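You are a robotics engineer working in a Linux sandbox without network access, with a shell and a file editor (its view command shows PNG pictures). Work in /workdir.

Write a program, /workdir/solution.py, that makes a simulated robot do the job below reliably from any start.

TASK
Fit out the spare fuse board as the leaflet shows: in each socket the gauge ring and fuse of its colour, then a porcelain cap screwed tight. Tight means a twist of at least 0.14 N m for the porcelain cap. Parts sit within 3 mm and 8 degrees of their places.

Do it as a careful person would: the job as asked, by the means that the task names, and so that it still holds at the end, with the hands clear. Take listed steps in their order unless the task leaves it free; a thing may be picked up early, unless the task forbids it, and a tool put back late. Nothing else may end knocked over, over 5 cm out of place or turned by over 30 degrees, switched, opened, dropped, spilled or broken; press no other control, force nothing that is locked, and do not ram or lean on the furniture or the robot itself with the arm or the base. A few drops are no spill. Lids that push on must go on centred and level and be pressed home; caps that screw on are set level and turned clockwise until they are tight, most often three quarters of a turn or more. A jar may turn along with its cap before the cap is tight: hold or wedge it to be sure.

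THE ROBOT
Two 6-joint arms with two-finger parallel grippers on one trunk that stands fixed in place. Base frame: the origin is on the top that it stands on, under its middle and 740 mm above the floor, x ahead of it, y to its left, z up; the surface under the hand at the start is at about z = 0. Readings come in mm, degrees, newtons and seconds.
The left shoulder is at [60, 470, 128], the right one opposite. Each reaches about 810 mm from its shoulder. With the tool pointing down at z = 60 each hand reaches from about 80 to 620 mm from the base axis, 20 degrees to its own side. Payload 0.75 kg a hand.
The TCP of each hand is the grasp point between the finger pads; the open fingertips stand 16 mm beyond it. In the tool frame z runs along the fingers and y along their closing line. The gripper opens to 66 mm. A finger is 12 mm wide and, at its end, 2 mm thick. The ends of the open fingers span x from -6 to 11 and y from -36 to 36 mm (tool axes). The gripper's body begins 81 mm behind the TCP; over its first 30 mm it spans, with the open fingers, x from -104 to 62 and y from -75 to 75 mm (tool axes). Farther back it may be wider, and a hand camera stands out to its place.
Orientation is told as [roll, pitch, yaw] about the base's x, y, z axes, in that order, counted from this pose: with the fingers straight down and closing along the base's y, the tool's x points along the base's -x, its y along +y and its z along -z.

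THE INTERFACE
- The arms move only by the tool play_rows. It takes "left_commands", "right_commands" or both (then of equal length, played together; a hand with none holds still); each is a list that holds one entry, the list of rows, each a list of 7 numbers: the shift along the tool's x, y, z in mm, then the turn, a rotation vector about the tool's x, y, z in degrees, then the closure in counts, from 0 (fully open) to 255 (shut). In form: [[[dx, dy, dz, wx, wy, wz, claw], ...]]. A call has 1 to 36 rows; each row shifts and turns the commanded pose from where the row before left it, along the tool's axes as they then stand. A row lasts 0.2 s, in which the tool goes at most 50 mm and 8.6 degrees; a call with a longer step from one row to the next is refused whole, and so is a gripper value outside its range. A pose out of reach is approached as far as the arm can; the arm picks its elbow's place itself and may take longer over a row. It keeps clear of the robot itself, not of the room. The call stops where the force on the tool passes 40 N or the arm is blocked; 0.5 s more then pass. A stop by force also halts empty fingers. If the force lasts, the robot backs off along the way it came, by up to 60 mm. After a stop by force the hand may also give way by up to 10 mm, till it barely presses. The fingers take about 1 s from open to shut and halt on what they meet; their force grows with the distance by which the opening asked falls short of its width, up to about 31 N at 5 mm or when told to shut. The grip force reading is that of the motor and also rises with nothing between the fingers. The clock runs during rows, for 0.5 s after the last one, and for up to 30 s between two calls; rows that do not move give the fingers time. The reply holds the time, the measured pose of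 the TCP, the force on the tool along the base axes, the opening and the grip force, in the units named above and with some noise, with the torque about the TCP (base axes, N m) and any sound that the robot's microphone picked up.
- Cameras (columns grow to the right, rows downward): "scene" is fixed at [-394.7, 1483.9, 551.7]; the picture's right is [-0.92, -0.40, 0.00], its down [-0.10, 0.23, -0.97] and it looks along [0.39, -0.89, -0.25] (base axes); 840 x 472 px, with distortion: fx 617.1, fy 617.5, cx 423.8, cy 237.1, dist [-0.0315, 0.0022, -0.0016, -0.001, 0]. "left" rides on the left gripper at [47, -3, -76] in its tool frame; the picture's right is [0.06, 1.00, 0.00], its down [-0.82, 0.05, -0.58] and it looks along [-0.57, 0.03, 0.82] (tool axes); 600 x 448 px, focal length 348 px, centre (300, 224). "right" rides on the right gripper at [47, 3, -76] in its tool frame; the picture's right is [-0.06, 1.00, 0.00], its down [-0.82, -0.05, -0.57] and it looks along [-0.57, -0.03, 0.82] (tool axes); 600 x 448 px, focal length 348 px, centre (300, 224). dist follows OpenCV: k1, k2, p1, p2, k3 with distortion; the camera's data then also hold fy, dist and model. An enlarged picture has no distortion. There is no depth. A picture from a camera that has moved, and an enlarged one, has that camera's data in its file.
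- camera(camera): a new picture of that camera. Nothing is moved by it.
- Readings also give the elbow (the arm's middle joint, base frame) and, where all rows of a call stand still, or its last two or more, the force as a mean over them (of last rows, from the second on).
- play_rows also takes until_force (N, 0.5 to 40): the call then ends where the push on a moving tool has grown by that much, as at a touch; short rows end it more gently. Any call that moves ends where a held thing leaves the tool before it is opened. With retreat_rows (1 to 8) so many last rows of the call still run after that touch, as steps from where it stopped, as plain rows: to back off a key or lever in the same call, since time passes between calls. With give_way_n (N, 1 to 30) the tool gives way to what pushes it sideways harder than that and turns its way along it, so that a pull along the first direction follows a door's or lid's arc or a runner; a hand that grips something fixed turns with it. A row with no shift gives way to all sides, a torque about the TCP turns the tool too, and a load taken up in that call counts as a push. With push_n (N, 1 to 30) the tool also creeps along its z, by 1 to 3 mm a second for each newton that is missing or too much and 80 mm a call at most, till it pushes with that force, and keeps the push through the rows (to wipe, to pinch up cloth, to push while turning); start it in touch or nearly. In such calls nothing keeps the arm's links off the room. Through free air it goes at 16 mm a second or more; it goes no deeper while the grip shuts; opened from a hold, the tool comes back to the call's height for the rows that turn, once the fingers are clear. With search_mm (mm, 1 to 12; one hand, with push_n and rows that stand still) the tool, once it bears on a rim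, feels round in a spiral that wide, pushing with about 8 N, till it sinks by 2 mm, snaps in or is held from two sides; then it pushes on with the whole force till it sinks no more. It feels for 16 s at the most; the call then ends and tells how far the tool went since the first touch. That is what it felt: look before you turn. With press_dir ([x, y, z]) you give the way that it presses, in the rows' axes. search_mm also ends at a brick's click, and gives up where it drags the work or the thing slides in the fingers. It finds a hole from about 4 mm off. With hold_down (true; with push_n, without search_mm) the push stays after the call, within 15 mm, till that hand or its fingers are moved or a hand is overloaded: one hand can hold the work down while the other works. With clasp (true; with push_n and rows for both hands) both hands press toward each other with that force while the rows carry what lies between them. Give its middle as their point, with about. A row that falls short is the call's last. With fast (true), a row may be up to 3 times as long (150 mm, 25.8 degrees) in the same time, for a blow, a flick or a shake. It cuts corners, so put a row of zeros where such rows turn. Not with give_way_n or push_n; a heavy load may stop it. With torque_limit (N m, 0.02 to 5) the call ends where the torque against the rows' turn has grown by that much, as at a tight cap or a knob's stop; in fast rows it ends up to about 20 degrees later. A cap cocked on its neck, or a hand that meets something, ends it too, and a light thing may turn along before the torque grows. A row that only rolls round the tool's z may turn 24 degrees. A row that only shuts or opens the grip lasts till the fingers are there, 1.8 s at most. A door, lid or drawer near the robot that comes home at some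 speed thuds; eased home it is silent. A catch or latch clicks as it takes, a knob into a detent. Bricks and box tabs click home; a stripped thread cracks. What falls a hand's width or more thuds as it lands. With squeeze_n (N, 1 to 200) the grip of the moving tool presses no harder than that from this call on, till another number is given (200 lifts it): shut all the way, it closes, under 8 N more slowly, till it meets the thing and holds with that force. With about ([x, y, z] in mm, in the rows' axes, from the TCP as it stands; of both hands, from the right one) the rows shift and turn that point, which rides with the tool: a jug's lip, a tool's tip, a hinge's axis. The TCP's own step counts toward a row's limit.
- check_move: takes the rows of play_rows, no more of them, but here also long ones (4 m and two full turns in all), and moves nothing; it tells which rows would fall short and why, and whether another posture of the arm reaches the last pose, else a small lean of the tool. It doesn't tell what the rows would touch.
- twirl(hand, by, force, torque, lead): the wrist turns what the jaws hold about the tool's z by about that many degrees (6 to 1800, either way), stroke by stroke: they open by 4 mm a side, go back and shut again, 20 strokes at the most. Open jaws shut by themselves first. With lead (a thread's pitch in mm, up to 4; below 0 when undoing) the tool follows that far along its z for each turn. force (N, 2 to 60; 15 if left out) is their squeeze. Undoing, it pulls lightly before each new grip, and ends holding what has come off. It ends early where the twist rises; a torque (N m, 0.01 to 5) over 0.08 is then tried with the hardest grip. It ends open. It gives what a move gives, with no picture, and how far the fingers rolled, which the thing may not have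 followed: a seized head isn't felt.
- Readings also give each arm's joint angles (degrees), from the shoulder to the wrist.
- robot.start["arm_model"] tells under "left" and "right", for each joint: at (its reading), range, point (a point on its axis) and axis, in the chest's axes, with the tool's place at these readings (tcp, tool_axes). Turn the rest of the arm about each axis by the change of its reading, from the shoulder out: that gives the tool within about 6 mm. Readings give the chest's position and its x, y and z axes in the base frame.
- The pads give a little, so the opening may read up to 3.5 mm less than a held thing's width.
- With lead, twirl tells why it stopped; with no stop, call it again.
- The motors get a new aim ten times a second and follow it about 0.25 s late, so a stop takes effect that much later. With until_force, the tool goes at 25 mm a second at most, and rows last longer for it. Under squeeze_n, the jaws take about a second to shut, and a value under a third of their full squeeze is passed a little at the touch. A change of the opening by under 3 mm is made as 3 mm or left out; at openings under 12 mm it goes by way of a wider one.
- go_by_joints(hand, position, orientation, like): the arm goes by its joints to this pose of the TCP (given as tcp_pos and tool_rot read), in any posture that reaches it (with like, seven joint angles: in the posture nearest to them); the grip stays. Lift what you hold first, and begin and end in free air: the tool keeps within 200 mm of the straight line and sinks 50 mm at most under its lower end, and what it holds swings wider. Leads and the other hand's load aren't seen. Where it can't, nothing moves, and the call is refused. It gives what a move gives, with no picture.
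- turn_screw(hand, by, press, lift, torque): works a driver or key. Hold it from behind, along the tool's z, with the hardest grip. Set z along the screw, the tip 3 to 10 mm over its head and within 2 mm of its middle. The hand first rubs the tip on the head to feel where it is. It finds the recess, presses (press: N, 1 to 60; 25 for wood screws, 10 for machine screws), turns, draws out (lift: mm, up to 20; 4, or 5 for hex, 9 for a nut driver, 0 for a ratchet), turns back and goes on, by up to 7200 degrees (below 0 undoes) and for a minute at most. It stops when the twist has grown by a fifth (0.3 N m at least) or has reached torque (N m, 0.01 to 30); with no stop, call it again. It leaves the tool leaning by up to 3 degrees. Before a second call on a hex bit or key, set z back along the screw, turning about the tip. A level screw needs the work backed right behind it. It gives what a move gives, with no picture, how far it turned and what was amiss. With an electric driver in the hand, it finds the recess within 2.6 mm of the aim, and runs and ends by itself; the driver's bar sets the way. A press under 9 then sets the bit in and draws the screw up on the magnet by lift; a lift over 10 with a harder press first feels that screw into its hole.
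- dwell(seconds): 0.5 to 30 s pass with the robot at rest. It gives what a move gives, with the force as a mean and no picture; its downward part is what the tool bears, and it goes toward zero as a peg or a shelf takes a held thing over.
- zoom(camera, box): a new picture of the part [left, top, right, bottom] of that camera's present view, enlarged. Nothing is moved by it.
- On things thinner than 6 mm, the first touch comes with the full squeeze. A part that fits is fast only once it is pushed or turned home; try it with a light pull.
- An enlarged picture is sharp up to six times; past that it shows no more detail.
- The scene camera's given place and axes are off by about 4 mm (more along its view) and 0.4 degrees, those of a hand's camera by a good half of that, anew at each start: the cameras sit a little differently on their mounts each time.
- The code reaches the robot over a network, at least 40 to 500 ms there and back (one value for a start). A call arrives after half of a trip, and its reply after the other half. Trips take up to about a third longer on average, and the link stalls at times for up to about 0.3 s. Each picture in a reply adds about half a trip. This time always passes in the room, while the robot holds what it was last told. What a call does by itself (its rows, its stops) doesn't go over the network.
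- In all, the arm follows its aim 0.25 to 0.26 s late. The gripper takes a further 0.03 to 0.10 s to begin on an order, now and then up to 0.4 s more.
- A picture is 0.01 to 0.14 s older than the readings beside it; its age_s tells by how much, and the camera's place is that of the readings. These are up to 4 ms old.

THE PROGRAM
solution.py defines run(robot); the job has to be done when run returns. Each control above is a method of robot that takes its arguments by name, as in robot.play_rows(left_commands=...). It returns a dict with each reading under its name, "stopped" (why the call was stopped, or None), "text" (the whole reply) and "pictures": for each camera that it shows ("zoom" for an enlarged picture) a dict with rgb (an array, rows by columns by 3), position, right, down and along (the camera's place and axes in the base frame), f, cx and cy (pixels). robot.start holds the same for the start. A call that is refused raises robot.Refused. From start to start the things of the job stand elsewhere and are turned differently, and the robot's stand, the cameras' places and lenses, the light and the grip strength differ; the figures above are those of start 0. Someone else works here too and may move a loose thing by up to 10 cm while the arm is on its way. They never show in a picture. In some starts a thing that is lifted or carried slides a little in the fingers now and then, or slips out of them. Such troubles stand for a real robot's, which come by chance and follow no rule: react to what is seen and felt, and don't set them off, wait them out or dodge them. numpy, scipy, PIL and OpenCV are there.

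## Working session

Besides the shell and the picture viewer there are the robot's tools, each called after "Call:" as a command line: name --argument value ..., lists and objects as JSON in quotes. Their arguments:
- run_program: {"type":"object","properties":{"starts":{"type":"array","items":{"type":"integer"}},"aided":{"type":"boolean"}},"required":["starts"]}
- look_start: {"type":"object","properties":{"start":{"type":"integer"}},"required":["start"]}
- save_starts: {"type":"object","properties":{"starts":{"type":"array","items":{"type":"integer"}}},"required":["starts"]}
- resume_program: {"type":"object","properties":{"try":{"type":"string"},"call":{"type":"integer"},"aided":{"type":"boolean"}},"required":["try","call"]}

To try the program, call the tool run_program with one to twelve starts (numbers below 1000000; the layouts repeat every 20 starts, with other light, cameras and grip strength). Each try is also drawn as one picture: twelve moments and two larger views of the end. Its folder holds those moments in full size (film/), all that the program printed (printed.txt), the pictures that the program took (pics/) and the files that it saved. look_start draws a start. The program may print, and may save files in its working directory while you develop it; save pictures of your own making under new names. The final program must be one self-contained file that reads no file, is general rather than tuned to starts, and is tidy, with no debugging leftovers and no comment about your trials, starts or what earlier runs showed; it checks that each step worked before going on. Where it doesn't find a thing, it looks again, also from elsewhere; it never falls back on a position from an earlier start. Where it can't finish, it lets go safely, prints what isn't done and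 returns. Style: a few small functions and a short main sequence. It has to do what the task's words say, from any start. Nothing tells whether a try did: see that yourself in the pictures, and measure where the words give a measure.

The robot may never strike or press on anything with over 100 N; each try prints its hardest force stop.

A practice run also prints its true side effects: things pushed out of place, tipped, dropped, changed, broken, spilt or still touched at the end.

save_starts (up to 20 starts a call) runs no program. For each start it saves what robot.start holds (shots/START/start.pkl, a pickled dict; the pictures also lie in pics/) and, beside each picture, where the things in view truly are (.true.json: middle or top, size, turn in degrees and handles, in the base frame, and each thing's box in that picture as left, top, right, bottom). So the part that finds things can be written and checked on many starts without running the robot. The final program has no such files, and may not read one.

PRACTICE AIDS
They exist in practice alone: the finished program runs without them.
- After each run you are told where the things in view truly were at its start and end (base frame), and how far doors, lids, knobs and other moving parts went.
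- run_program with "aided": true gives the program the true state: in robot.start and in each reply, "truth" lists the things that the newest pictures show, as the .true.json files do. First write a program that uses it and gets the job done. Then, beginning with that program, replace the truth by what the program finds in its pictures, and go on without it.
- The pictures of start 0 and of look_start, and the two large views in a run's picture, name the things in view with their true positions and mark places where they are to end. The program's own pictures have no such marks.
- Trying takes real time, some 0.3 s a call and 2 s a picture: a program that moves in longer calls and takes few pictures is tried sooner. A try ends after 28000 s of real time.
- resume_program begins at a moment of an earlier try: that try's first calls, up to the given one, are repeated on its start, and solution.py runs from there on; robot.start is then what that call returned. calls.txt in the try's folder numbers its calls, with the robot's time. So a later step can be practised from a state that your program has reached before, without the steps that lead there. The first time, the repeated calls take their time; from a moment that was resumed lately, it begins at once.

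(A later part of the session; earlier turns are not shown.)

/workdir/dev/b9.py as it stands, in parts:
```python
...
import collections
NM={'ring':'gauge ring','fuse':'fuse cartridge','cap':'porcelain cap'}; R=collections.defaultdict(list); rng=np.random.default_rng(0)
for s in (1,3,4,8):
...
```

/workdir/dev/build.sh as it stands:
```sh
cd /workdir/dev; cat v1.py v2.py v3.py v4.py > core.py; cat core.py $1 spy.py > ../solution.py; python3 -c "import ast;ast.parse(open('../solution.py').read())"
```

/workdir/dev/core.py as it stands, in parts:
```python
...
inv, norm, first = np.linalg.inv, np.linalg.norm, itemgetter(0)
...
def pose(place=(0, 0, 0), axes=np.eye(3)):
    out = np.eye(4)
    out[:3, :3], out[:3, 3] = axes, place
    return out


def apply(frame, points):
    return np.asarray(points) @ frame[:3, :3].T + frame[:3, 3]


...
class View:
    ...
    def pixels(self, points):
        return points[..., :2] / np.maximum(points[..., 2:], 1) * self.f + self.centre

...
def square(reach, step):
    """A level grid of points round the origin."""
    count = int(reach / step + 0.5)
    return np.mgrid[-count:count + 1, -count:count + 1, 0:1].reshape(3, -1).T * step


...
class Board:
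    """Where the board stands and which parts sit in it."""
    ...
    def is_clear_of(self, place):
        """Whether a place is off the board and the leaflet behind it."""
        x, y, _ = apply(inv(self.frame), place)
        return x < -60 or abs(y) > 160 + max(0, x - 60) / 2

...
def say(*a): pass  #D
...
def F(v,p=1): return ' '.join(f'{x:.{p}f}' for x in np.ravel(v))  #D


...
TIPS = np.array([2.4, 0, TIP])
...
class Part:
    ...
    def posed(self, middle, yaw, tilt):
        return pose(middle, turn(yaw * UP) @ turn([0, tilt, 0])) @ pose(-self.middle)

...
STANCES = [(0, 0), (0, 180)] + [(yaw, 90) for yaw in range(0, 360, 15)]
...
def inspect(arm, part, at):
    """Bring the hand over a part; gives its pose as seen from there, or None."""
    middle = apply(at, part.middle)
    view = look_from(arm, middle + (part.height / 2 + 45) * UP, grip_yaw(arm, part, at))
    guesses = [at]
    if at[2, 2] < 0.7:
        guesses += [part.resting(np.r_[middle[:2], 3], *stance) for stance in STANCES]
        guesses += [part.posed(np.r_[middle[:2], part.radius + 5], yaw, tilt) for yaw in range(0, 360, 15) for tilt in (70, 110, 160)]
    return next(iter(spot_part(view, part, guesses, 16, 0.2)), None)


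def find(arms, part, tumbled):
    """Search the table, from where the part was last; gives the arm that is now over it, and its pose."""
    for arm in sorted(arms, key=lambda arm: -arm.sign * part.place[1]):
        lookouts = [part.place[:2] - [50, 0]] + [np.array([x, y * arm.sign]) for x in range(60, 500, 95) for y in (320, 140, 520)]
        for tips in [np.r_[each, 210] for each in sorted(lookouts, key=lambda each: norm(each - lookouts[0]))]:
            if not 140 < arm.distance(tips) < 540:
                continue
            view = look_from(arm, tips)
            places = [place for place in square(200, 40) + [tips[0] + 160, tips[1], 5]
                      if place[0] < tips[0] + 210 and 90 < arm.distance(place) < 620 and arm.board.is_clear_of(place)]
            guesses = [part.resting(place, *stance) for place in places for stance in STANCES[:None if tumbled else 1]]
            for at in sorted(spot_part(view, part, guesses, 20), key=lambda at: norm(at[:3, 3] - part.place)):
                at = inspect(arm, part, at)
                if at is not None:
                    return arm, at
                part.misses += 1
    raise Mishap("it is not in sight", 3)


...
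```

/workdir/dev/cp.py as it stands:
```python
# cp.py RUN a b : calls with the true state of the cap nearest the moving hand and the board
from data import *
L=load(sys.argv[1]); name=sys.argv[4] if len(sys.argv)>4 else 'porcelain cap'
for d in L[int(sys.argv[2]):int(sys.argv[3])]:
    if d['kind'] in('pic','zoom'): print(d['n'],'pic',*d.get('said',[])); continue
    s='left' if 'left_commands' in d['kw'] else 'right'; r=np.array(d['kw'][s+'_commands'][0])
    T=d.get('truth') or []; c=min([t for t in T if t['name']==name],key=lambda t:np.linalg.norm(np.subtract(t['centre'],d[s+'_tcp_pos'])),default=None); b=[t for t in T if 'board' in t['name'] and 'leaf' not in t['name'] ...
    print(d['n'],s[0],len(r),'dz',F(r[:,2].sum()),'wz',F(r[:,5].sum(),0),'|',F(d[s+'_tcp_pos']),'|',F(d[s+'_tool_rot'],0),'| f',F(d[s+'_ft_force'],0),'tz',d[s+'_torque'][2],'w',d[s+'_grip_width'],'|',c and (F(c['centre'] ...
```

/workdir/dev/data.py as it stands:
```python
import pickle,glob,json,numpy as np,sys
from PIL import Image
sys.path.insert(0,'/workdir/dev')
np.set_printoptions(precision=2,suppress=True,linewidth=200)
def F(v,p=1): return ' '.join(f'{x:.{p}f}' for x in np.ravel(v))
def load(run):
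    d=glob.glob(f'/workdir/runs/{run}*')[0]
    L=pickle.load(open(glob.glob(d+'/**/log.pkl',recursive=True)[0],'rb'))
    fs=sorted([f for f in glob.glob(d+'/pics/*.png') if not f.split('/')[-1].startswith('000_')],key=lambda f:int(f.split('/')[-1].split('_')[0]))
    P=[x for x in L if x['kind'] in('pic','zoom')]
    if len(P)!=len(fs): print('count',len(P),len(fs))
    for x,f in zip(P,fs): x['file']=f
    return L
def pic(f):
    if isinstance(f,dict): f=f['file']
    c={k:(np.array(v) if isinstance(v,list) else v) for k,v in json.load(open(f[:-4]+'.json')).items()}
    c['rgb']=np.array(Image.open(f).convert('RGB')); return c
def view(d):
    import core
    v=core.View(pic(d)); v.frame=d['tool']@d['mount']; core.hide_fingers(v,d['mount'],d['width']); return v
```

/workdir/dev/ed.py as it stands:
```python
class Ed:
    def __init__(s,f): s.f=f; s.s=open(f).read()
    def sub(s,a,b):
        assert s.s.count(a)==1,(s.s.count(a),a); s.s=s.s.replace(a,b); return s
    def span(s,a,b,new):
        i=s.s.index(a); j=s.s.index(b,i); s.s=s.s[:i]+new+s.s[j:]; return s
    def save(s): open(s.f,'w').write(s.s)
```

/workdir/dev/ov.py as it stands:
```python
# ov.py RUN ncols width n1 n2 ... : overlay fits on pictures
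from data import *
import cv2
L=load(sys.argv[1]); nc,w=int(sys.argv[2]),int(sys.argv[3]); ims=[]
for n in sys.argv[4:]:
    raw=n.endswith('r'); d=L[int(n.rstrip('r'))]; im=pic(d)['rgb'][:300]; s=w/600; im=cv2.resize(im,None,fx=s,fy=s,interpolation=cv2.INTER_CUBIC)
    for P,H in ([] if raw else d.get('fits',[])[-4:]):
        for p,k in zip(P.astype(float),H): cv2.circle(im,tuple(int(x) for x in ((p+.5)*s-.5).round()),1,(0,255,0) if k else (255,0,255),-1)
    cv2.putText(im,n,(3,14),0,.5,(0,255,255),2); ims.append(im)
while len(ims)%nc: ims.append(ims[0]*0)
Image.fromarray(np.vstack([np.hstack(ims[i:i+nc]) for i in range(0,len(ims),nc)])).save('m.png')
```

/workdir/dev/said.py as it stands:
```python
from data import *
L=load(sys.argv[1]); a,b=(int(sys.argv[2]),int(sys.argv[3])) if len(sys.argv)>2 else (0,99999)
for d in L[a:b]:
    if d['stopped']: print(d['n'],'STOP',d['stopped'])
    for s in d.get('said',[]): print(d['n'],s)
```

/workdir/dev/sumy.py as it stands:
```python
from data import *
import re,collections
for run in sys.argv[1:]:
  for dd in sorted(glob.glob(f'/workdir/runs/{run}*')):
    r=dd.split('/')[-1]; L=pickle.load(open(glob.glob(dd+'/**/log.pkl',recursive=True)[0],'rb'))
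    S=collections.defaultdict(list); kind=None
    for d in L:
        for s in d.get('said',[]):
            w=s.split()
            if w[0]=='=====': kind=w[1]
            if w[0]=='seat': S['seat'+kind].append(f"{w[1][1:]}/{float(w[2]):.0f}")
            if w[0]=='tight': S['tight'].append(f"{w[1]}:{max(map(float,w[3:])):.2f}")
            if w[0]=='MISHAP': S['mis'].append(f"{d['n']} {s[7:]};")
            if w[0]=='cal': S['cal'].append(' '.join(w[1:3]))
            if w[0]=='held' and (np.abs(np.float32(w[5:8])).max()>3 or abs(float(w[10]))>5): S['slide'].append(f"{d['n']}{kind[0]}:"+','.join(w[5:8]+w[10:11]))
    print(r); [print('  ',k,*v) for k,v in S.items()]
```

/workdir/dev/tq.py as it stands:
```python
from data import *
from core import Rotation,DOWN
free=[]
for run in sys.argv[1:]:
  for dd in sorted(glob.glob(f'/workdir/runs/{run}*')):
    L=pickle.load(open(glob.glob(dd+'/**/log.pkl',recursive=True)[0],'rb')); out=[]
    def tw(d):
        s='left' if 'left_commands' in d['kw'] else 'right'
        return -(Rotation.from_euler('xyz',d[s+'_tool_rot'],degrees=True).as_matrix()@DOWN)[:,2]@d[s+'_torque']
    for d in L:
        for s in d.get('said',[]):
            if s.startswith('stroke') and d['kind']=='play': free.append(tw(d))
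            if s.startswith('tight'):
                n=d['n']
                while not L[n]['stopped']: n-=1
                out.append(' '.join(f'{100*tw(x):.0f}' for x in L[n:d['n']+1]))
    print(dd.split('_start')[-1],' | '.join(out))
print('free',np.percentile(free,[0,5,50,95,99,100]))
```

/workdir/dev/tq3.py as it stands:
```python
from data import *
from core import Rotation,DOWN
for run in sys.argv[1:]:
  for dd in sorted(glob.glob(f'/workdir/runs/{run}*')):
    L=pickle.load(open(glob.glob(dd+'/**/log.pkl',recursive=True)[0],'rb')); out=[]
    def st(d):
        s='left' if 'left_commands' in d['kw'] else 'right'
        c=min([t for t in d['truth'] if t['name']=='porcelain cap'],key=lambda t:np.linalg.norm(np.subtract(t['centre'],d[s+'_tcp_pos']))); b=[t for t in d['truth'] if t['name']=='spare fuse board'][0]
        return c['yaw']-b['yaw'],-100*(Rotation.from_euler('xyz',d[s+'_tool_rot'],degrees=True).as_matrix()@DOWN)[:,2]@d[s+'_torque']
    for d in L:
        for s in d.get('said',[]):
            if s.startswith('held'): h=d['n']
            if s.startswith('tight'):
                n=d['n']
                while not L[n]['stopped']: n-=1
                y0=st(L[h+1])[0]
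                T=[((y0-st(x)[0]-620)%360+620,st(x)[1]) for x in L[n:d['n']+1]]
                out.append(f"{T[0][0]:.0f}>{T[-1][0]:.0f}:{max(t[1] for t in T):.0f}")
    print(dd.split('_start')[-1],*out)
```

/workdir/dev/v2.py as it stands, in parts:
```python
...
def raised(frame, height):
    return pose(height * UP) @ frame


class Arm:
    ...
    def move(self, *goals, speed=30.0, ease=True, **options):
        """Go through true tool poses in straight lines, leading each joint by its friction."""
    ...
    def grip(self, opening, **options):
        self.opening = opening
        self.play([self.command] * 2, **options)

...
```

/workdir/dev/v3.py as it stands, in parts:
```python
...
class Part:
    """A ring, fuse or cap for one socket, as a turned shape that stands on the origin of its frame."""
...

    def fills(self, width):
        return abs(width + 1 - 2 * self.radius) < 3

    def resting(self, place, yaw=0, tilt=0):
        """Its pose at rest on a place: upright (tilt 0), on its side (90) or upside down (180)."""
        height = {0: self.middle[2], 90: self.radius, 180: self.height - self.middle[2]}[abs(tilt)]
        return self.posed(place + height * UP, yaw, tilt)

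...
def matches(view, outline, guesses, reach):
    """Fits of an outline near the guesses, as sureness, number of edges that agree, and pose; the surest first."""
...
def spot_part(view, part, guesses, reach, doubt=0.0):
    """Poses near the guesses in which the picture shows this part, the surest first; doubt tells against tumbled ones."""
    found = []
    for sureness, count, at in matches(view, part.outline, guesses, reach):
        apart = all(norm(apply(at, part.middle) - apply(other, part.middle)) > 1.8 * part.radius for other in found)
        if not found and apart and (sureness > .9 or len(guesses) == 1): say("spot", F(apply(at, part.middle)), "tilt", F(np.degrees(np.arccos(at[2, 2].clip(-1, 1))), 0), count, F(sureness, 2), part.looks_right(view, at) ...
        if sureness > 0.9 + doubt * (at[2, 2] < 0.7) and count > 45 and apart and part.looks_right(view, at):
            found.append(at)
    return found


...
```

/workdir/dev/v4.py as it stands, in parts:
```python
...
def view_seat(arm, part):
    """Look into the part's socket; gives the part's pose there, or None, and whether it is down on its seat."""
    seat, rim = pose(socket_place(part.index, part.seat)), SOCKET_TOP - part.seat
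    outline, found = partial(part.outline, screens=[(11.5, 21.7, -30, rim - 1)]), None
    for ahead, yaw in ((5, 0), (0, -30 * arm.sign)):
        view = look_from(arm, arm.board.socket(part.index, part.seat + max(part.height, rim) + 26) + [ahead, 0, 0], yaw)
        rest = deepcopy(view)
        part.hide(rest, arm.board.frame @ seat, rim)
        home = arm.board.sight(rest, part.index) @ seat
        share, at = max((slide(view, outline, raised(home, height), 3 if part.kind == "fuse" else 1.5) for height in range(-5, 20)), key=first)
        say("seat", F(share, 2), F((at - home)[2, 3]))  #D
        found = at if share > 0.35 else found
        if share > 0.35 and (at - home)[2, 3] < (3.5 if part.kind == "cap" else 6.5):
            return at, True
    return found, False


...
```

```bash
cd /workdir/dev; python3 tq3.py 021; python3 tq.py 021 | tail -1; python3 sumy.py 021 | grep -E "^0|mis|slide"; python3 - <<'E'
from data import *
for s in (20,22,27,29,25,21):
    L=load(f'021_start{s}'); su=[];hx=[]
    for d in L:
        S=d.get('said',[])
        if any(x.startswith('regrip') for x in S):
            w=[x for x in S if x.startswith('last')][0].split(); su.append((float(w[-1]),int(w[-2]))); hx.append(np.float32([x for x in S if x.startswith('regrip')][0].split()[1:]))
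    print(s,np.min(su,0),np.min(hx,0),np.max(hx,0))
E
```

```text
20 807>811:37 823>824:50 808>810:53 810>811:38 820>824:40
21 807>810:41 819>826:43 803>808:41 807>810:41 820>827:42
22 805>806:51 803>811:34 811>811:43 820>826:38 808>810:34
25 812>813:55 818>823:43 810>811:35 809>811:35 819>825:51
27 810>810:52 808>810:40 806>810:44 822>826:42 807>810:41
29 824>824:39 802>805:36 805>805:38 809>809:47 809>809:58 819>822:38
free [-0.06  0.01  0.06  0.15  0.26  0.26]
021_start20
   slide 661c:0.5,0.0,-3.2,0.9
021_start21
   slide 280f:1.7,0.1,3.1,-1.6
   mis 457 cap for the green socket it is not where it was;
021_start22
   slide 214f:2.3,-0.4,-10.0,-3.8
021_start25
   mis 103 ring for the yellow socket it is not where it was;
021_start27
021_start29
   mis 652 cap for the red socket the board is not where it was;
20 [ 1.27 86.  ] [ 1.2 -0.2 27.7] [ 5.9  2.  34.3]
22 [ 1.37 92.  ] [ 0.7  0.  29.7] [ 5.2  1.4 33.7]
27 [ 1.25 88.  ] [ 0.9 -0.1 27.5] [ 3.7  1.  35. ]
29 [ 1.27 86.  ] [-1.1 -0.2 30. ] [ 4.9  1.7 34.8]
25 [ 1.28 82.  ] [ 0.7 -0.2 26.8] [ 4.1  0.8 34. ]
21 [ 1.2 80. ] [-0.8 -0.3 24.7] [ 3.   0.1 33.8]
```

```bash
cd /workdir/dev; python3 said.py 021_start29 648 662 | cut -c1-90; python3 - <<'E'
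from data import *
for r,a,b,nm in (('021_start21',452,462,'porcelain cap'),('021_start25',98,106,'gauge ring')):
    L=load(r); last=None
    for d in L[a:b]:
        cur={(tuple(t['centre']),t['tilt']) for t in d['truth'] if t['name']==nm}
        if last and cur!=last: print(r,d['n'],'gone',last-cur,'new',cur-last)
        last=cur
import collections
R=collections.defaultdict(list)
for dd in sorted(glob.glob('/workdir/runs/02[01]*')+glob.glob('/workdir/runs/019*')):
    L=pickle.load(open(glob.glob(dd+'/**/log.pkl',recursive=True)[0],'rb')); kind='cal'
    for d in L:
        S=d.get('said',[])
        for s in S:
            w=s.split()
            if w[0]=='board': R[kind,'held' if any(x.startswith('held') for x in S) else 'seat'].append((float(w[2]),int(w[1]),dd[14:].replace('_start','_'),d['n']))
            if w[0]=='=====': kind=w[1]
for k,v in R.items(): print(k,sorted(v)[:3],'|',sorted(x[1] for x in v)[:6])
E
python3 ov.py 021_start29 2 600 652 652r
```

```text
648 tight 0 0 0.00 0.01 0.22 0.32 0.36
652 board 42 0.40 d -6.8 1.8 -1.0 r -0.1 0.1 2.3
652 MISHAP cap for the red socket the board is not where it was
652 ===== cap 1 1
654 board 273 0.85 d -4.3 1.2 0.4 r 0.0 0.0 0.9
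656 board 87 0.71 d 1.7 0.5 -1.2 r -0.0 0.4 0.1
656 seat 0.71 1.0
658 last 421.8 13.5 67.4 110 1.43
021_start21 455 gone {((360.0, -382.0, 24.0), 0)} new {((349.0, -356.0, 25.0), 4)}
021_start21 456 gone {((349.0, -356.0, 25.0), 4)} new {((299.0, -328.0, 22.0), 90)}
021_start25 101 gone {((221.0, 1.0, 7.0), 0)} new {((218.0, 59.0, 7.0), 0)}
('cal', 'seat') [(0.72, 326, '020_17', 10), (0.75, 335, '020_20', 9), (0.76, 240, '019_1', 10)] | [172, 183, 195, 210, 214, 214]
('ring', 'held') [(0.72, 79, '019_5', 114), (0.74, 72, '021_27', 103), (0.75, 88, '021_25', 151)] | [72, 74, 74, 75, 79, 81]
('ring', 'seat') [(0.68, 151, '020_22', 175), (0.68, 155, '020_22', 182), (0.72, 100, '019_14', 125)] | [100, 100, 104, 104, 105, 105]
('fuse', 'held') [(0.74, 99, '019_5', 367), (0.74, 107, '020_11', 339), (0.75, 100, '020_13', 306)] | [48, 50, 51, 52, 54, 55]
('fuse', 'seat') [(0.7, 76, '021_27', 272), (0.7, 100, '020_17', 367), (0.71, 92, '020_20', 465)] | [76, 76, 76, 80, 81, 81]
('cap', 'held') [(0.67, 91, '019_5', 756), (0.67, 99, '019_5', 827), (0.68, 73, '020_17', 639)] | [72, 72, 73, 73, 76, 77]
('cap', 'seat') [(0.4, 42, '021_29', 652), (0.56, 50, '019_5', 738), (0.57, 50, '020_17', 679)] | [42, 50, 50, 57, 57, 58]
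```

View /workdir/dev/m.png

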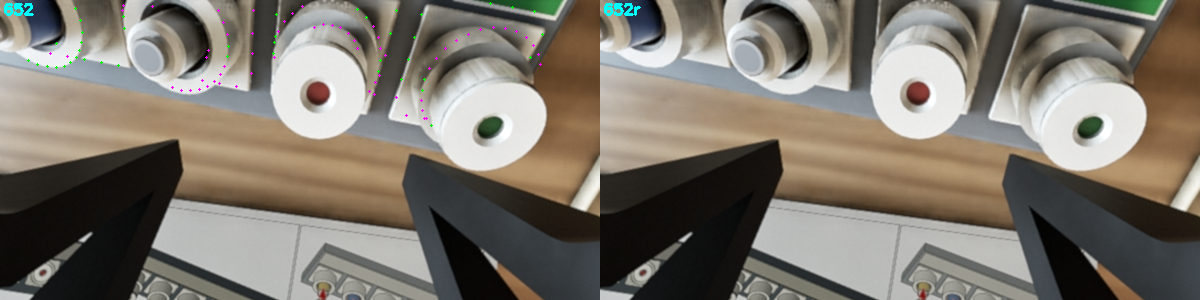

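```bash
cd /workdir/dev; python3 cp.py 021_start21 450 459 | cut -d'|' -f1-5;  python3 - <<'E'
from data import *
L=load('021_start21'); print([(d['n'],d['time']) for d in L[453:458]], [l for d in L[454:458] for l in d['text'].split('\n') if 'sound' in l or 'heard' in l])
E
python3 said.py 021_start21 457 560 | grep -E "stand_up|MISHAP|spot" | cut -c1-60
```

```text
450 l 17 dz 6.6 wz -56 | 423.8 -47.4 122.8 | -16 -12 -1 | f -12 17 -3 tz -0.04 w 65.5 | 425 -322 24 y-90 t0 
451 pic board 132 0.82 d 0.2 0.2 -0.1 r 0.2 0.2 -0.0 seat 0.69 0.0 ===== cap 0 0
452 r 5 dz -22.3 wz -0 | 275.6 -344.1 228.6 | 2 3 -4 | f -6 -3 -6 tz -0.01 w 66.1 | 285 -385 24 y70 t0 
453 pic spot 288.6 -382.3 29.7 tilt 0 126 1.67 True
454 r 12 dz 112.9 wz -15 | 359.4 -380.4 114.5 | 3 2 11 | f 1 1 6 tz 0.03 w 66.1 | 360 -382 24 y-90 t0 
455 pic spot 357.8 -367.1 28.6 tilt 0 116 1.60 True
456 r 5 dz 35.4 wz -2 | 357.2 -370.9 79.2 | 3 1 13 | f 1 0 4 tz 0.05 w 50.0 | 285 -385 24 y70 t0 
457 pic last 364.9 -365.5 28.7 0 0.01 MISHAP cap for the green socket it is not where it was ===== cap 0 1
458 r 2 dz 0.0 wz 0 | 357.1 -371.0 79.0 | 3 1 13 | f 0 -0 5 tz 0.03 w 50.0 | 285 -385 24 y70 t0 
457 MISHAP cap for the green socket it is not where it was
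463 spot 300.0 -322.8 24.1 tilt 89 117 1.63 True
466 spot 299.5 -321.8 21.8 tilt 88 169 1.47 True
466 stand_up 0.0 False
496 spot 202.4 -60.9 16.6 tilt 88 174 1.52 True
496 stand_up 0.0 True
528 spot 205.7 -57.1 24.2 tilt 0 121 1.66 True
557 spot 221.2 -0.6 24.5 tilt 0 127 1.73 TrueTraceback (most recent call last):
  File "<stdin>", line 2, in <module>
KeyError: 'time'
```

```bash
cd /workdir/dev; python3 - <<'E'
from ed import Ed
Ed('v4.py').sub('''    for ahead, yaw in ((5, 0), (0, -30 * arm.sign)):
''','''    for ahead, yaw in ((-12 if part.kind == "cap" else 5, 0), (0, -30 * arm.sign)):
''').save()
E
cp v?.py old/
cat > t10.py <<'E'

# recovery test: open the fingers once, early in the carry, for some parts; no caps
_carry=carry; DROP={('ring',1):(0,0),('ring',3):(-20,-60),('fuse',0):(0,0),('fuse',4):(-60,-20),('fuse',2):(-110,-70)}
def carry(arm,part,at):
    d=DROP.pop((part.kind,part.index),None)
    if d is not None:
        up=raised(arm.tool,60); arm.move(up,pose([*d,10])@up,speed=18); say('DROP',part); arm.grip(50); arm.grip(0)
    return _carry(arm,part,at)
_fit=fit_part
def fit_part(arms,part,attempt):
    if part.kind!='cap': _fit(arms,part,attempt)
E
sh build.sh t10.py
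```

```text
(no output)
```

Call:
run_program --starts '[1,4,12,18,22]' --aided true

```text
start 1: the program ran to its end; ended at 1040 s after 543 calls; force stops 0; side effects: none; picture: runs/022_start1/film.png
truly, at the start (base frame, mm): spare fuse board middle [408.0, -52.0, 27.0], turned -78.0 degrees; gauge ring middle [304.0, 220.0, 12.0], turned -82.0 degrees; fuse cartridge middle [449.0, 301.0, 32.0], turned -82.0 degrees; gauge ring middle [356.0, 354.0, 12.0], turned -82.0 degrees; fuse cartridge middle [461.0, 214.0, 32.0], turned -82.0 degrees; gauge ring middle [330.0, 285.0, 12.0], turned -82.0 degrees; fuse cartridge middle [437.0, 388.0, 32.0], turned -82.0 degrees; gauge ring middle [287.0, 339.0, 12.0], turned -82.0 degrees; fuse cartridge middle [455.0, 257.0, 32.0], turned -82.0 degrees; gauge ring middle [374.0, 225.0, 12.0], turned -82.0 degrees; fuse cartridge middle [443.0, 344.0, 32.0], turned -82.0 degrees; porcelain cap middle [285.0, -385.0, 24.0], turned 70.0 degrees; porcelain cap middle [105.0, -267.0, 19.0], turned 59.0 degrees; porcelain cap middle [360.0, -382.0, 24.0], turned -90.0 degrees; porcelain cap middle [425.0, -322.0, 24.0], turned -90.0 degrees; porcelain cap middle [425.0, -442.0, 24.0], turned -90.0 degrees
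truly, at the end (base frame, mm): spare fuse board middle [408.0, -52.0, 27.0], turned -78.0 degrees; fuse cartridge middle [396.0, 74.0, 53.0], turned -77.0 degrees; gauge ring middle [409.0, 12.0, 35.0], turned -131.0 degrees; fuse cartridge middle [409.0, 12.0, 53.0], turned -133.0 degrees; gauge ring middle [422.0, -50.0, 35.0], turned -176.0 degrees; fuse cartridge middle [422.0, -50.0, 53.0], turned -91.0 degrees; gauge ring middle [436.0, -111.0, 35.0], turned 155.0 degrees; fuse cartridge middle [437.0, -111.0, 53.0], turned 101.0 degrees; fuse cartridge middle [448.0, -173.0, 53.0], turned 132.0 degrees; porcelain cap middle [285.0, -385.0, 24.0], turned 70.0 degrees; porcelain cap middle [105.0, -267.0, 19.0], turned 59.0 degrees; porcelain cap middle [360.0, -382.0, 24.0], turned -90.0 degrees; porcelain cap middle [425.0, -322.0, 24.0], turned -90.0 degrees; porcelain cap middle [425.0, -442.0, 24.0], turned -90.0 degrees; porcelain cap tray middle [385.0, -382.0, 7.0], turned -90.0 degrees; fuse tray middle [389.0, 296.0, 11.0], turned -82.0 degrees
ring for the red socket: it slipped out of the fingers
ring for the blue socket: it slipped out of the fingers
fuse for the green socket: it slipped out of the fingers
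fuse for the yellow socket: it slipped out of the fingers
fuse for the grey socket: it slipped out of the fingers
Not done: cap for the green socket, cap for the red socket, cap for the yellow socket, cap for the blue socket, cap for the grey socket

start 4: the program ran to its end; ended at 1489 s after 794 calls; force stops 0; side effects: none; picture: runs/022_start4/film.png
truly, at the start (base frame, mm): spare fuse board middle [408.0, -8.0, 27.0], turned -97.0 degrees; gauge ring middle [285.0, 248.0, 12.0], turned -90.0 degrees; fuse cartridge middle [440.0, 308.0, 32.0], turned -90.0 degrees; gauge ring middle [355.0, 373.0, 12.0], turned -90.0 degrees; fuse cartridge middle [440.0, 220.0, 32.0], turned -90.0 degrees; gauge ring middle [320.0, 308.0, 12.0], turned -90.0 degrees; fuse cartridge middle [440.0, 396.0, 32.0], turned -90.0 degrees; gauge ring middle [285.0, 368.0, 12.0], turned -90.0 degrees; fuse cartridge middle [440.0, 264.0, 32.0], turned -90.0 degrees; gauge ring middle [355.0, 243.0, 12.0], turned -90.0 degrees; fuse cartridge middle [440.0, 352.0, 32.0], turned -90.0 degrees; porcelain cap middle [264.0, -333.0, 24.0], turned -17.0 degrees; porcelain cap middle [258.0, -407.0, 24.0], turned -79.0 degrees; porcelain cap middle [360.0, -332.0, 24.0], turned -90.0 degrees; porcelain cap middle [425.0, -272.0, 24.0], turned -90.0 degrees; porcelain cap middle [425.0, -392.0, 24.0], turned -90.0 degrees
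truly, at the end (base frame, mm): spare fuse board middle [408.0, -8.0, 27.0], turned -97.0 degrees; fuse cartridge middle [438.0, 117.0, 53.0], turned 155.0 degrees; gauge ring middle [431.0, 53.0, 35.0], turned -102.0 degrees; fuse cartridge middle [431.0, 53.0, 53.0], turned -139.0 degrees; gauge ring middle [423.0, -9.0, 35.0], turned 176.0 degrees; fuse cartridge middle [422.0, -9.0, 53.0], turned -114.0 degrees; gauge ring middle [415.0, -71.0, 35.0], turned 128.0 degrees; fuse cartridge middle [415.0, -71.0, 53.0], turned 75.0 degrees; fuse cartridge middle [408.0, -135.0, 53.0], turned 153.0 degrees; porcelain cap middle [264.0, -333.0, 24.0], turned -17.0 degrees; porcelain cap middle [258.0, -407.0, 24.0], turned -79.0 degrees; porcelain cap middle [360.0, -332.0, 24.0], turned -90.0 degrees; porcelain cap middle [425.0, -272.0, 24.0], turned -90.0 degrees; porcelain cap middle [425.0, -392.0, 24.0], turned -90.0 degrees; porcelain cap tray middle [385.0, -332.0, 7.0], turned -90.0 degrees; fuse tray middle [384.0, 309.0, 11.0], turned -90.0 degrees
ring for the red socket: it slipped out of the fingers
ring for the blue socket: it slipped out of the fingers
fuse for the green socket: it slipped out of the fingers
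fuse for the green socket: it is not in the grip
fuse for the green socket: it is not in the grip
fuse for the green socket: it did not stay as it was put
fuse for the green socket: it slipped out of the fingers
fuse for the yellow socket: it slipped out of the fingers
fuse for the grey socket: it slipped out of the fingers
Not done: cap for the green socket, cap for the red socket, cap for the yellow socket, cap for the blue socket, cap for the grey socket

start 12: the program ran to its end; ended at 814 s after 466 calls; force stops 2, the hardest at 46 N; side effects: none; picture: runs/022_start12/film.png
truly, at the start (base frame, mm): spare fuse board middle [339.0, -9.0, 27.0], turned -88.0 degrees; gauge ring middle [235.0, 248.0, 12.0], turned -90.0 degrees; fuse cartridge middle [390.0, 308.0, 32.0], turned -90.0 degrees; gauge ring middle [305.0, 373.0, 12.0], turned -90.0 degrees; fuse cartridge middle [390.0, 220.0, 32.0], turned -90.0 degrees; gauge ring middle [270.0, 308.0, 12.0], turned -90.0 degrees; fuse cartridge middle [390.0, 396.0, 32.0], turned -90.0 degrees; gauge ring middle [235.0, 368.0, 12.0], turned -90.0 degrees; fuse cartridge middle [390.0, 264.0, 32.0], turned -90.0 degrees; gauge ring middle [305.0, 243.0, 12.0], turned -90.0 degrees; fuse cartridge middle [390.0, 352.0, 32.0], turned -90.0 degrees; porcelain cap middle [234.0, -336.0, 24.0], turned -83.0 degrees; porcelain cap middle [193.0, -424.0, 24.0], turned 23.0 degrees; porcelain cap middle [292.0, -358.0, 24.0], turned -93.0 degrees; porcelain cap middle [360.0, -301.0, 24.0], turned -93.0 degrees; porcelain cap middle [355.0, -421.0, 24.0], turned -93.0 degrees
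truly, at the end (base frame, mm): spare fuse board middle [339.0, -9.0, 27.0], turned -88.0 degrees; fuse cartridge middle [348.0, 117.0, 53.0], turned -105.0 degrees; gauge ring middle [350.0, 54.0, 35.0], turned -75.0 degrees; fuse cartridge middle [350.0, 54.0, 53.0], turned -90.0 degrees; gauge ring middle [353.0, -10.0, 35.0], turned -94.0 degrees; fuse cartridge middle [353.0, -10.0, 53.0], turned -102.0 degrees; gauge ring middle [356.0, -72.0, 35.0], turned 139.0 degrees; fuse cartridge middle [355.0, -71.0, 53.0], turned -153.0 degrees; gauge ring middle [301.0, 246.0, 12.0], turned -90.0 degrees; fuse cartridge middle [386.0, 353.0, 32.0], turned -105.0 degrees; porcelain cap middle [234.0, -336.0, 24.0], turned -83.0 degrees; porcelain cap middle [193.0, -424.0, 24.0], turned 23.0 degrees; porcelain cap middle [292.0, -358.0, 24.0], turned -93.0 degrees; porcelain cap middle [360.0, -301.0, 24.0], turned -93.0 degrees; porcelain cap middle [355.0, -421.0, 24.0], turned -93.0 degrees; porcelain cap tray middle [317.0, -360.0, 7.0], turned -93.0 degrees
ring for the red socket: it slipped out of the fingers
ring for the yellow socket: the fingers do not get round it
ring for the yellow socket: the fingers do not get round it
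ring for the yellow socket: the arm stopped short
ring for the yellow socket: it is not where it was
ring for the yellow socket: the fingers do not get round it
ring for the yellow socket: the arm stopped short
ring for the yellow socket: the fingers do not get round it
ring for the blue socket: it slipped out of the fingers
fuse for the green socket: it slipped out of the fingers
fuse for the grey socket: it slipped out of the fingers
Not done: ring for the yellow socket, fuse for the yellow socket, cap for the green socket, cap for the red socket, cap for the yellow socket, cap for the blue socket, cap for the grey socket

start 18: the program ran to its end; ended at 946 s after 615 calls; force stops 0; side effects: none; picture: runs/022_start18/film.png
truly, at the start (base frame, mm): spare fuse board middle [411.0, 45.0, 27.0], turned -92.0 degrees; gauge ring middle [278.0, 349.0, 12.0], turned -95.0 degrees; fuse cartridge middle [438.0, 396.0, 32.0], turned -95.0 degrees; gauge ring middle [358.0, 468.0, 12.0], turned -95.0 degrees; fuse cartridge middle [430.0, 308.0, 32.0], turned -95.0 degrees; gauge ring middle [318.0, 406.0, 12.0], turned -95.0 degrees; fuse cartridge middle [445.0, 484.0, 32.0], turned -95.0 degrees; gauge ring middle [288.0, 468.0, 12.0], turned -95.0 degrees; fuse cartridge middle [434.0, 352.0, 32.0], turned -95.0 degrees; gauge ring middle [348.0, 338.0, 12.0], turned -95.0 degrees; fuse cartridge middle [441.0, 440.0, 32.0], turned -95.0 degrees; porcelain cap middle [266.0, -266.0, 24.0], turned 105.0 degrees; porcelain cap middle [175.0, -400.0, 19.0], turned 75.0 degrees; porcelain cap middle [360.0, -282.0, 24.0], turned -90.0 degrees; porcelain cap middle [425.0, -222.0, 24.0], turned -90.0 degrees; porcelain cap middle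 [425.0, -342.0, 24.0], turned -90.0 degrees
truly, at the end (base frame, mm): spare fuse board middle [411.0, 45.0, 27.0], turned -92.0 degrees; fuse cartridge middle [428.0, 170.0, 53.0], turned -114.0 degrees; gauge ring middle [427.0, 108.0, 35.0], turned -97.0 degrees; fuse cartridge middle [427.0, 108.0, 53.0], turned -95.0 degrees; gauge ring middle [424.0, 44.0, 35.0], turned -126.0 degrees; fuse cartridge middle [424.0, 44.0, 53.0], turned -125.0 degrees; gauge ring middle [423.0, -19.0, 35.0], turned 79.0 degrees; fuse cartridge middle [423.0, -20.0, 53.0], turned -149.0 degrees; fuse cartridge middle [421.0, -81.0, 53.0], turned 71.0 degrees; porcelain cap middle [266.0, -266.0, 24.0], turned 105.0 degrees; porcelain cap middle [175.0, -400.0, 19.0], turned 75.0 degrees; porcelain cap middle [360.0, -282.0, 24.0], turned -90.0 degrees; porcelain cap middle [425.0, -222.0, 24.0], turned -90.0 degrees; porcelain cap middle [425.0, -342.0, 24.0], turned -90.0 degrees; fuse tray middle [376.0, 402.0, 11.0], turned -95.0 degrees; porcelain cap tray middle [385.0, -282.0, 7.0], turned -90.0 degrees
ring for the red socket: it slipped out of the fingers
ring for the blue socket: it slipped out of the fingers
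ring for the blue socket: it is not where it was
fuse for the green socket: it slipped out of the fingers
fuse for the yellow socket: it slipped out of the fingers
fuse for the grey socket: it slipped out of the fingers
Not done: cap for the green socket, cap for the red socket, cap for the yellow socket, cap for the blue socket, cap for the grey socket

start 22: the program ran to its end; ended at 1253 s after 857 calls; force stops 0; side effects: none; picture: runs/022_start22/film.png
truly, at the start (base frame, mm): spare fuse board middle [392.0, 60.0, 27.0], turned -89.0 degrees; gauge ring middle [285.0, 298.0, 12.0], turned -90.0 degrees; fuse cartridge middle [440.0, 358.0, 32.0], turned -90.0 degrees; gauge ring middle [355.0, 423.0, 12.0], turned -90.0 degrees; fuse cartridge middle [440.0, 270.0, 32.0], turned -90.0 degrees; gauge ring middle [320.0, 358.0, 12.0], turned -90.0 degrees; fuse cartridge middle [440.0, 446.0, 32.0], turned -90.0 degrees; gauge ring middle [285.0, 418.0, 12.0], turned -90.0 degrees; fuse cartridge middle [440.0, 314.0, 32.0], turned -90.0 degrees; gauge ring middle [355.0, 293.0, 12.0], turned -90.0 degrees; fuse cartridge middle [440.0, 402.0, 32.0], turned -90.0 degrees; porcelain cap middle [277.0, -298.0, 24.0], turned 126.0 degrees; porcelain cap middle [180.0, -244.0, 19.0], turned -93.0 degrees; porcelain cap middle [360.0, -282.0, 24.0], turned -90.0 degrees; porcelain cap middle [425.0, -222.0, 24.0], turned -90.0 degrees; porcelain cap middle [425.0, -342.0, 24.0], turned -90.0 degrees
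truly, at the end (base frame, mm): spare fuse board middle [392.0, 60.0, 27.0], turned -89.0 degrees; fuse cartridge middle [404.0, 186.0, 53.0], turned -115.0 degrees; gauge ring middle [405.0, 123.0, 35.0], turned -75.0 degrees; fuse cartridge middle [405.0, 122.0, 53.0], turned -90.0 degrees; gauge ring middle [406.0, 59.0, 35.0], turned -69.0 degrees; fuse cartridge middle [407.0, 60.0, 53.0], turned -54.0 degrees; gauge ring middle [407.0, -2.0, 35.0], turned -104.0 degrees; fuse cartridge middle [406.0, -2.0, 53.0], turned -145.0 degrees; fuse cartridge middle [407.0, -66.0, 53.0], turned 97.0 degrees; porcelain cap middle [277.0, -298.0, 24.0], turned 126.0 degrees; porcelain cap middle [180.0, -244.0, 19.0], turned -93.0 degrees; porcelain cap middle [360.0, -282.0, 24.0], turned -90.0 degrees; porcelain cap middle [425.0, -222.0, 24.0], turned -90.0 degrees; porcelain cap middle [425.0, -342.0, 24.0], turned -90.0 degrees; fuse tray middle [380.0, 360.0, 11.0], turned -90.0 degrees; porcelain cap tray middle [385.0, -282.0, 7.0], turned -90.0 degrees
ring for the red socket: it slipped out of the fingers
ring for the blue socket: it slipped out of the fingers
fuse for the green socket: it slipped out of the fingers
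fuse for the green socket: it did not stay as it was put
fuse for the green socket: it did not stay as it was put
fuse for the green socket: it is not where it was
fuse for the yellow socket: it slipped out of the fingers
fuse for the grey socket: it slipped out of the fingers
Not done: cap for the green socket, cap for the red socket, cap for the yellow socket, cap for the blue socket, cap for the grey socket
```

```bash
cd /workdir/dev; sh build.sh; python3 - <<'E'
from data import *
for s in (1,4,12,18,22):
    L=load(f'022_start{s}'); print(s,{(round(t['centre'][1],-1),t['tilt']) for d in L for t in d['truth'] if t['name']=='gauge ring' and t['tilt']>60})
E
python3 said.py 022_start12 | grep -A12 "===== ring 4 0" | cut -c1-80
```

```text
1 set()
4 set()
12 set()
18 {(60.0, 92), (0.0, 180), (60.0, 91), (60.0, 178), (-80.0, 180), (60.0, 177), (0.0, 179), (60.0, 90), (60.0, 180), (-80.0, 179), (60.0, 179)}
22 {(-70.0, 179), (-0.0, 180), (60.0, 91), (60.0, 178), (-60.0, 179), (-0.0, 179), (60.0, 180), (60.0, 90), (-70.0, 180), (60.0, 179)}
93 ===== ring 4 0
95 moving 0.8
96 spot 303.3 239.4 13.4 tilt 178 89 1.70 True
98 moving 0.7
99 spot 397.7 348.8 16.0 tilt 159 55 1.31 False
99 spot 397.3 351.2 16.4 tilt 158 57 1.30 False
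99 spot 395.0 350.0 18.7 tilt 164 57 1.27 False
99 spot 395.1 349.9 18.0 tilt 166 58 1.25 False
99 spot 397.2 348.3 15.9 tilt 161 54 1.23 False
99 spot 395.0 349.8 18.7 tilt 165 53 1.22 False
99 spot 396.3 348.3 15.8 tilt 161 55 1.21 False
99 spot 393.6 349.1 17.4 tilt 163 56 1.16 True
99 stand_up -1.0 False
```

```bash
cd /workdir/dev; python3 said.py 022_start12 99 160 | grep -v False | cut -c1-70 | head -24; python3 - <<'E'
from data import *
for s in (18,22):
    L=load(f'022_start{s}')
    for d in L:
        if d['kind']=='pic' and any(t['name']=='gauge ring' and t['tilt']>60 and np.linalg.norm(t['centre'][:2]-d['tool'][:2,3])<25 and t['centre'][2]<25 for t in d['truth']): print(s,d['n'],[t['tilt'] for t in d['truth'] if t['name']=='gauge ring' and t['tilt']>60],d.get('said')[:1])
E
python3 ov.py 022_start12 2 600 96r 99r
```

```text
99 spot 393.6 349.1 17.4 tilt 163 56 1.16 True
101 last 394.4 350.3 18.9 45 0.98
105 descend 4 -0.3 -1.1 6.8 6.5
106 MISHAP ring for the yellow socket the fingers do not get round it
106 ===== ring 4 1
110 board 333 0.85 d -1.1 0.5 1.7 r -0.1 0.2 -0.0
112 spot 399.8 348.5 11.1 tilt 179 72 1.42 True
114 spot 389.4 355.1 15.8 tilt 167 57 1.20 True
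116 moving 0.7
117 last 397.1 363.9 13.0 45 0.97
123 descend 6 3.0 -0.9 13.6 6.7
124 MISHAP ring for the yellow socket the fingers do not get round it
124 ===== ring 4 2
128 board 339 0.85 d -0.0 0.1 0.2 r -0.1 0.2 -0.0
130 spot 400.2 347.8 11.3 tilt 179 76 1.46 True
132 moving 0.8
133 spot 400.2 333.2 15.0 tilt 91 68 1.13 True
134 STOP stopped in row 32 (left hand): the force on the tool passed i
134 MISHAP ring for the yellow socket the arm stopped short
134 ===== ring 4 3
138 board 355 0.86 d 0.1 0.2 -0.2 r -0.1 0.2 -0.0
140 spot 398.1 348.9 11.0 tilt 179 73 1.45 True
142 moving 1.1
143 spot 394.3 349.4 16.6 tilt 158 54 1.18 TrueTraceback (most recent call last):
  File "<stdin>", line 5, in <module>
  File "<stdin>", line 5, in <genexpr>
KeyError: 'tool'
```

View /workdir/dev/m.png

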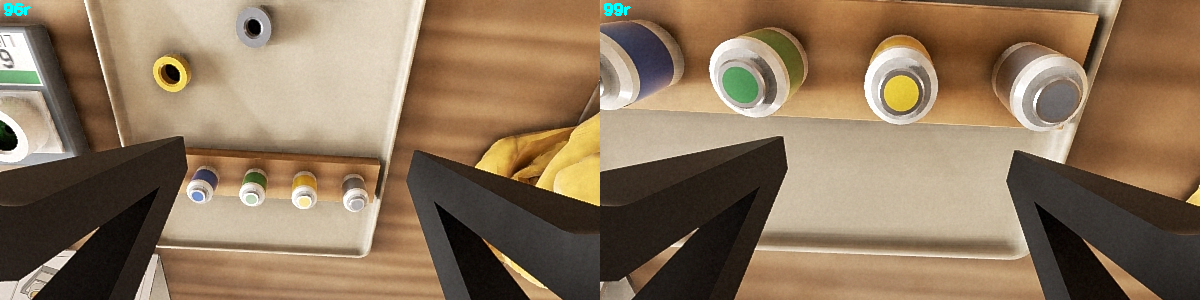

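```bash
cd /workdir/dev; python3 - <<'E'
from data import *
from core import *
ims=[]
for r in ('022_start18','022_start22','016_start4'):
    L=load(r); got={}
    for d in L:
        if d['kind']!='pic' or 'tool' not in d or d['tool'][2,3]>110: continue
        for t in d['truth']:
            if t['name']=='gauge ring' and np.linalg.norm(t['centre'][:2]-d['tool'][:2,3])<25 and t['centre'][2]<25:
                k=round(t['tilt']/90)
                if k==0 and (1 in got or 2 in got): continue
                got[k]=(d,t)
    for k,(d,t) in sorted(got.items()):
        v=view(d); p=v.pixels(apply(inv(v.frame),t['centre'])).astype(int); im=np.pad(pic(d)['rgb'],((90,90),(90,90),(0,0)))[p[1]:p[1]+180,p[0]:p[0]+180]
        ims.append(cv2.resize(im,(300,300),interpolation=cv2.INTER_CUBIC)); print(r,d['n'],t['tilt'])
while len(ims)%4: ims.append(0*ims[0])
Image.fromarray(np.vstack([np.hstack(ims[i:i+4]) for i in range(0,len(ims),4)])).save('m.png')
E
```

```text
022_start18 133 0
022_start18 164 90
022_start18 199 180
022_start22 121 0
022_start22 151 90
022_start22 209 180
016_start4 138 0
016_start4 156 180
```

View /workdir/dev/m.png

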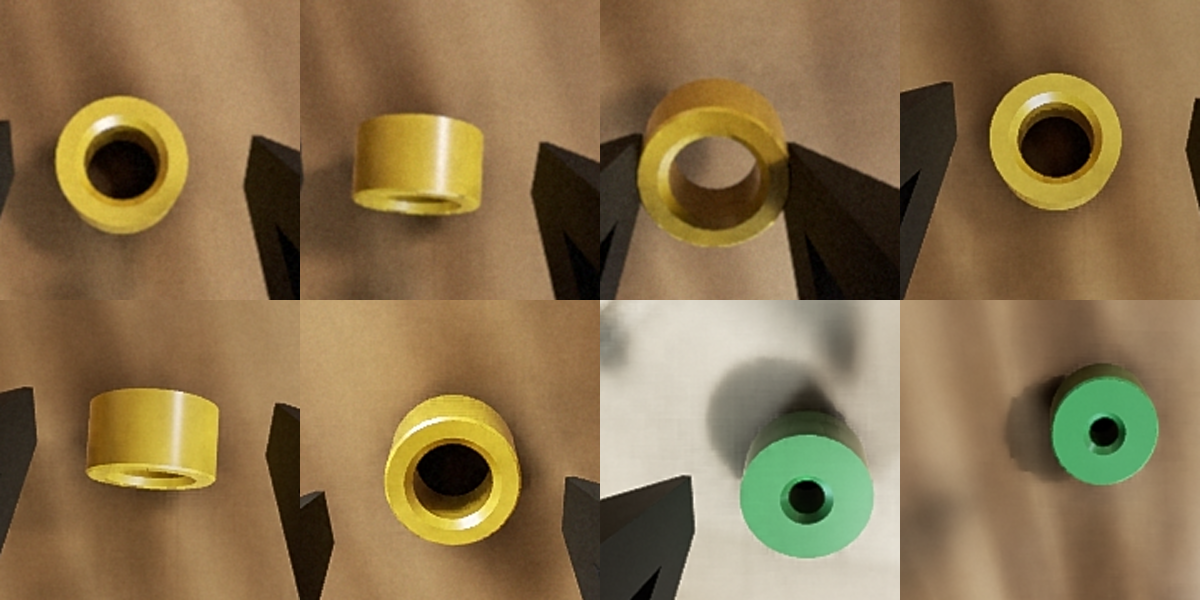

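```bash
cd /workdir/dev; python3 - <<'E'
from ed import Ed
Ed('v3.py').sub('''    found = []
    for sureness, count, at in matches(view, part.outline, guesses, reach):
''','''    found = []
    for sureness, count, at in matches(view, part.outline, filter(part.can_lie, guesses), reach):
''').sub('''    def fills(self''','''    def can_lie(self, at):
        """A ring is the same at both ends, so it is never upside down."""
        return self.kind != "ring" or at[2, 2] > -0.7

    def fills(self''').save()
Ed('v4.py').sub('guesses, 16, 0.2)','guesses, 16, 0.3)').sub('''            for at in sorted(spot_part(view, part, guesses, 20), key=lambda at: norm(at[:3, 3] - part.place)):
''','''            found = spot_part(view, part, guesses, 20)
            for at in sorted(found, key=lambda at: norm(at[:3, 3] - part.place) if part.kind == "cap" else at[2, 2] < 0.7):
''').save()
E
sh build.sh; cat > b11.py <<'E'
# far-look candidates with the tumbled search on, against truth
from data import *
from core import *
from multiprocessing import Pool
NM={'ring':'gauge ring','fuse':'fuse cartridge','cap':'porcelain cap'}
def job(r):
    L=load(r); part=None; out=[]; n=0
    for d in L:
        S=d.get('said',[])
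        if part and d['kind']=='pic' and 'tool' in d and d['tool'][2,3]>200 and not any(s.startswith('board') for s in S):
            v=view(d); tips=apply(d['tool'],TIPS); b=Board(); b.frame=d['board']
            places=[p for p in square(200,40)+[tips[0]+160,tips[1],5] if p[0]<tips[0]+210 and b.is_clear_of(p)]
            f=spot_part(v,part,[part.resting(p,*s) for p in places for s in STANCES],20); n+=1
            f=sorted(f,key=lambda at:at[2,2]<.7)
            ok=[min(norm(apply(at,part.middle)[:2]-t['centre'][:2]) for t in d['truth'] if t['name']==NM[part.kind])<18 for at in f]
            if not all(ok) or any(at[2,2]<.7 for at in f) or (len(f)>1 and part.kind!='cap'): out.append(f"{d['n']}{part.kind[0]}{part.index}:"+','.join(('T' if o else 'F')+('u' if at[2,2]>.7 else 'l' if at[2,2]>-.7 else 'd') for o,at in zip(ok,f)))
        for s in S:
            w=s.split()
            if w[0]=='=====': part=Part(w[1],int(w[2]))
    return r,n,*out
if __name__=='__main__':
    for x in Pool(4).map(job,sys.argv[1:]): print(*x)
E
nproc; time OMP_NUM_THREADS=1 OPENBLAS_NUM_THREADS=1 python3 b11.py 021_start20 021_start22 021_start27 019_start12
```

```text
2
021_start20 19 67r4:Fl,Fl 173r2:Tu,Fl,Fl,Fl,Fl,Fl,Fl,Fl,Fl 255f1:Fd 433c0:Tu,Tu,Tu,Fl 530c1:Tu,Tu,Fl,Fl 646c4:Tu,Fl,Fl 713c3:Fl,Fl 715c3:Tu,Fl,Fl 784c2:Fl,Fl 786c2:Fl 788c2:Tu,Fl
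021_start22 19 148r2:Tu,Fl,Fl,Fl,Fl,Fl 265f3:Td 595c3:Tu,Fl,Fl,Fl,Fl 705c2:Fl,Fl,Fl 709c2:Tu,Fl,Fl
021_start27 21 147r2:Tu,Fl,Fl,Fl,Fl,Fl,Fl 210f1:Td
019_start12 22 180r2:Tu,Fl 358f2:Tu,Tl 478c1:Tu,Tu,Fl 622c3:Fl 679c2:Fl 681c2:Fl 683c2:Fl,Fl 685c2:Tu,Fl
real	5m9.512s
user	10m1.933s
sys	0m0.999s
```

```bash
cd /workdir/dev; cat > b12.py <<'E'
# close looks of upright parts with all stances allowed
from data import *
from core import *
from multiprocessing import Pool
def job(r):
    L=load(r); part=None; out=[]; n=0
    for d in L:
        S=d.get('said',[])
        if part and d['kind']=='pic' and 'tool' in d and d['tool'][2,3]<150 and S and S[0].startswith('spot'):
            v=view(d); m=np.float64(S[0].split()[1:4]); n+=1
            g=[part.resting(np.r_[m[:2],3],*s) for s in STANCES]+[part.posed(np.r_[m[:2],part.radius+5],y,t) for y in range(0,360,15) for t in (70,110,160)]
            f=spot_part(v,part,g,16,0.3)
            if not f or f[0][2,2]<.7: out.append(f"{d['n']}{part.kind[0]}{part.index}:{F(f[0][2,2]) if f else None}")
        for s in S:
            w=s.split()
            if w[0]=='=====': part=Part(w[1],int(w[2]))
    return r,n,*out
if __name__=='__main__':
    for x in Pool(2).map(job,sys.argv[1:]): print(*x)
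E
time OMP_NUM_THREADS=1 OPENBLAS_NUM_THREADS=1 python3 b12.py 021_start20 021_start22 021_start27 019_start12
```

```text
021_start20 22 401f2:-0.9
021_start22 20
021_start27 20
019_start12 21
real	0m52.218s
user	1m40.354s
sys	0m0.530s
```

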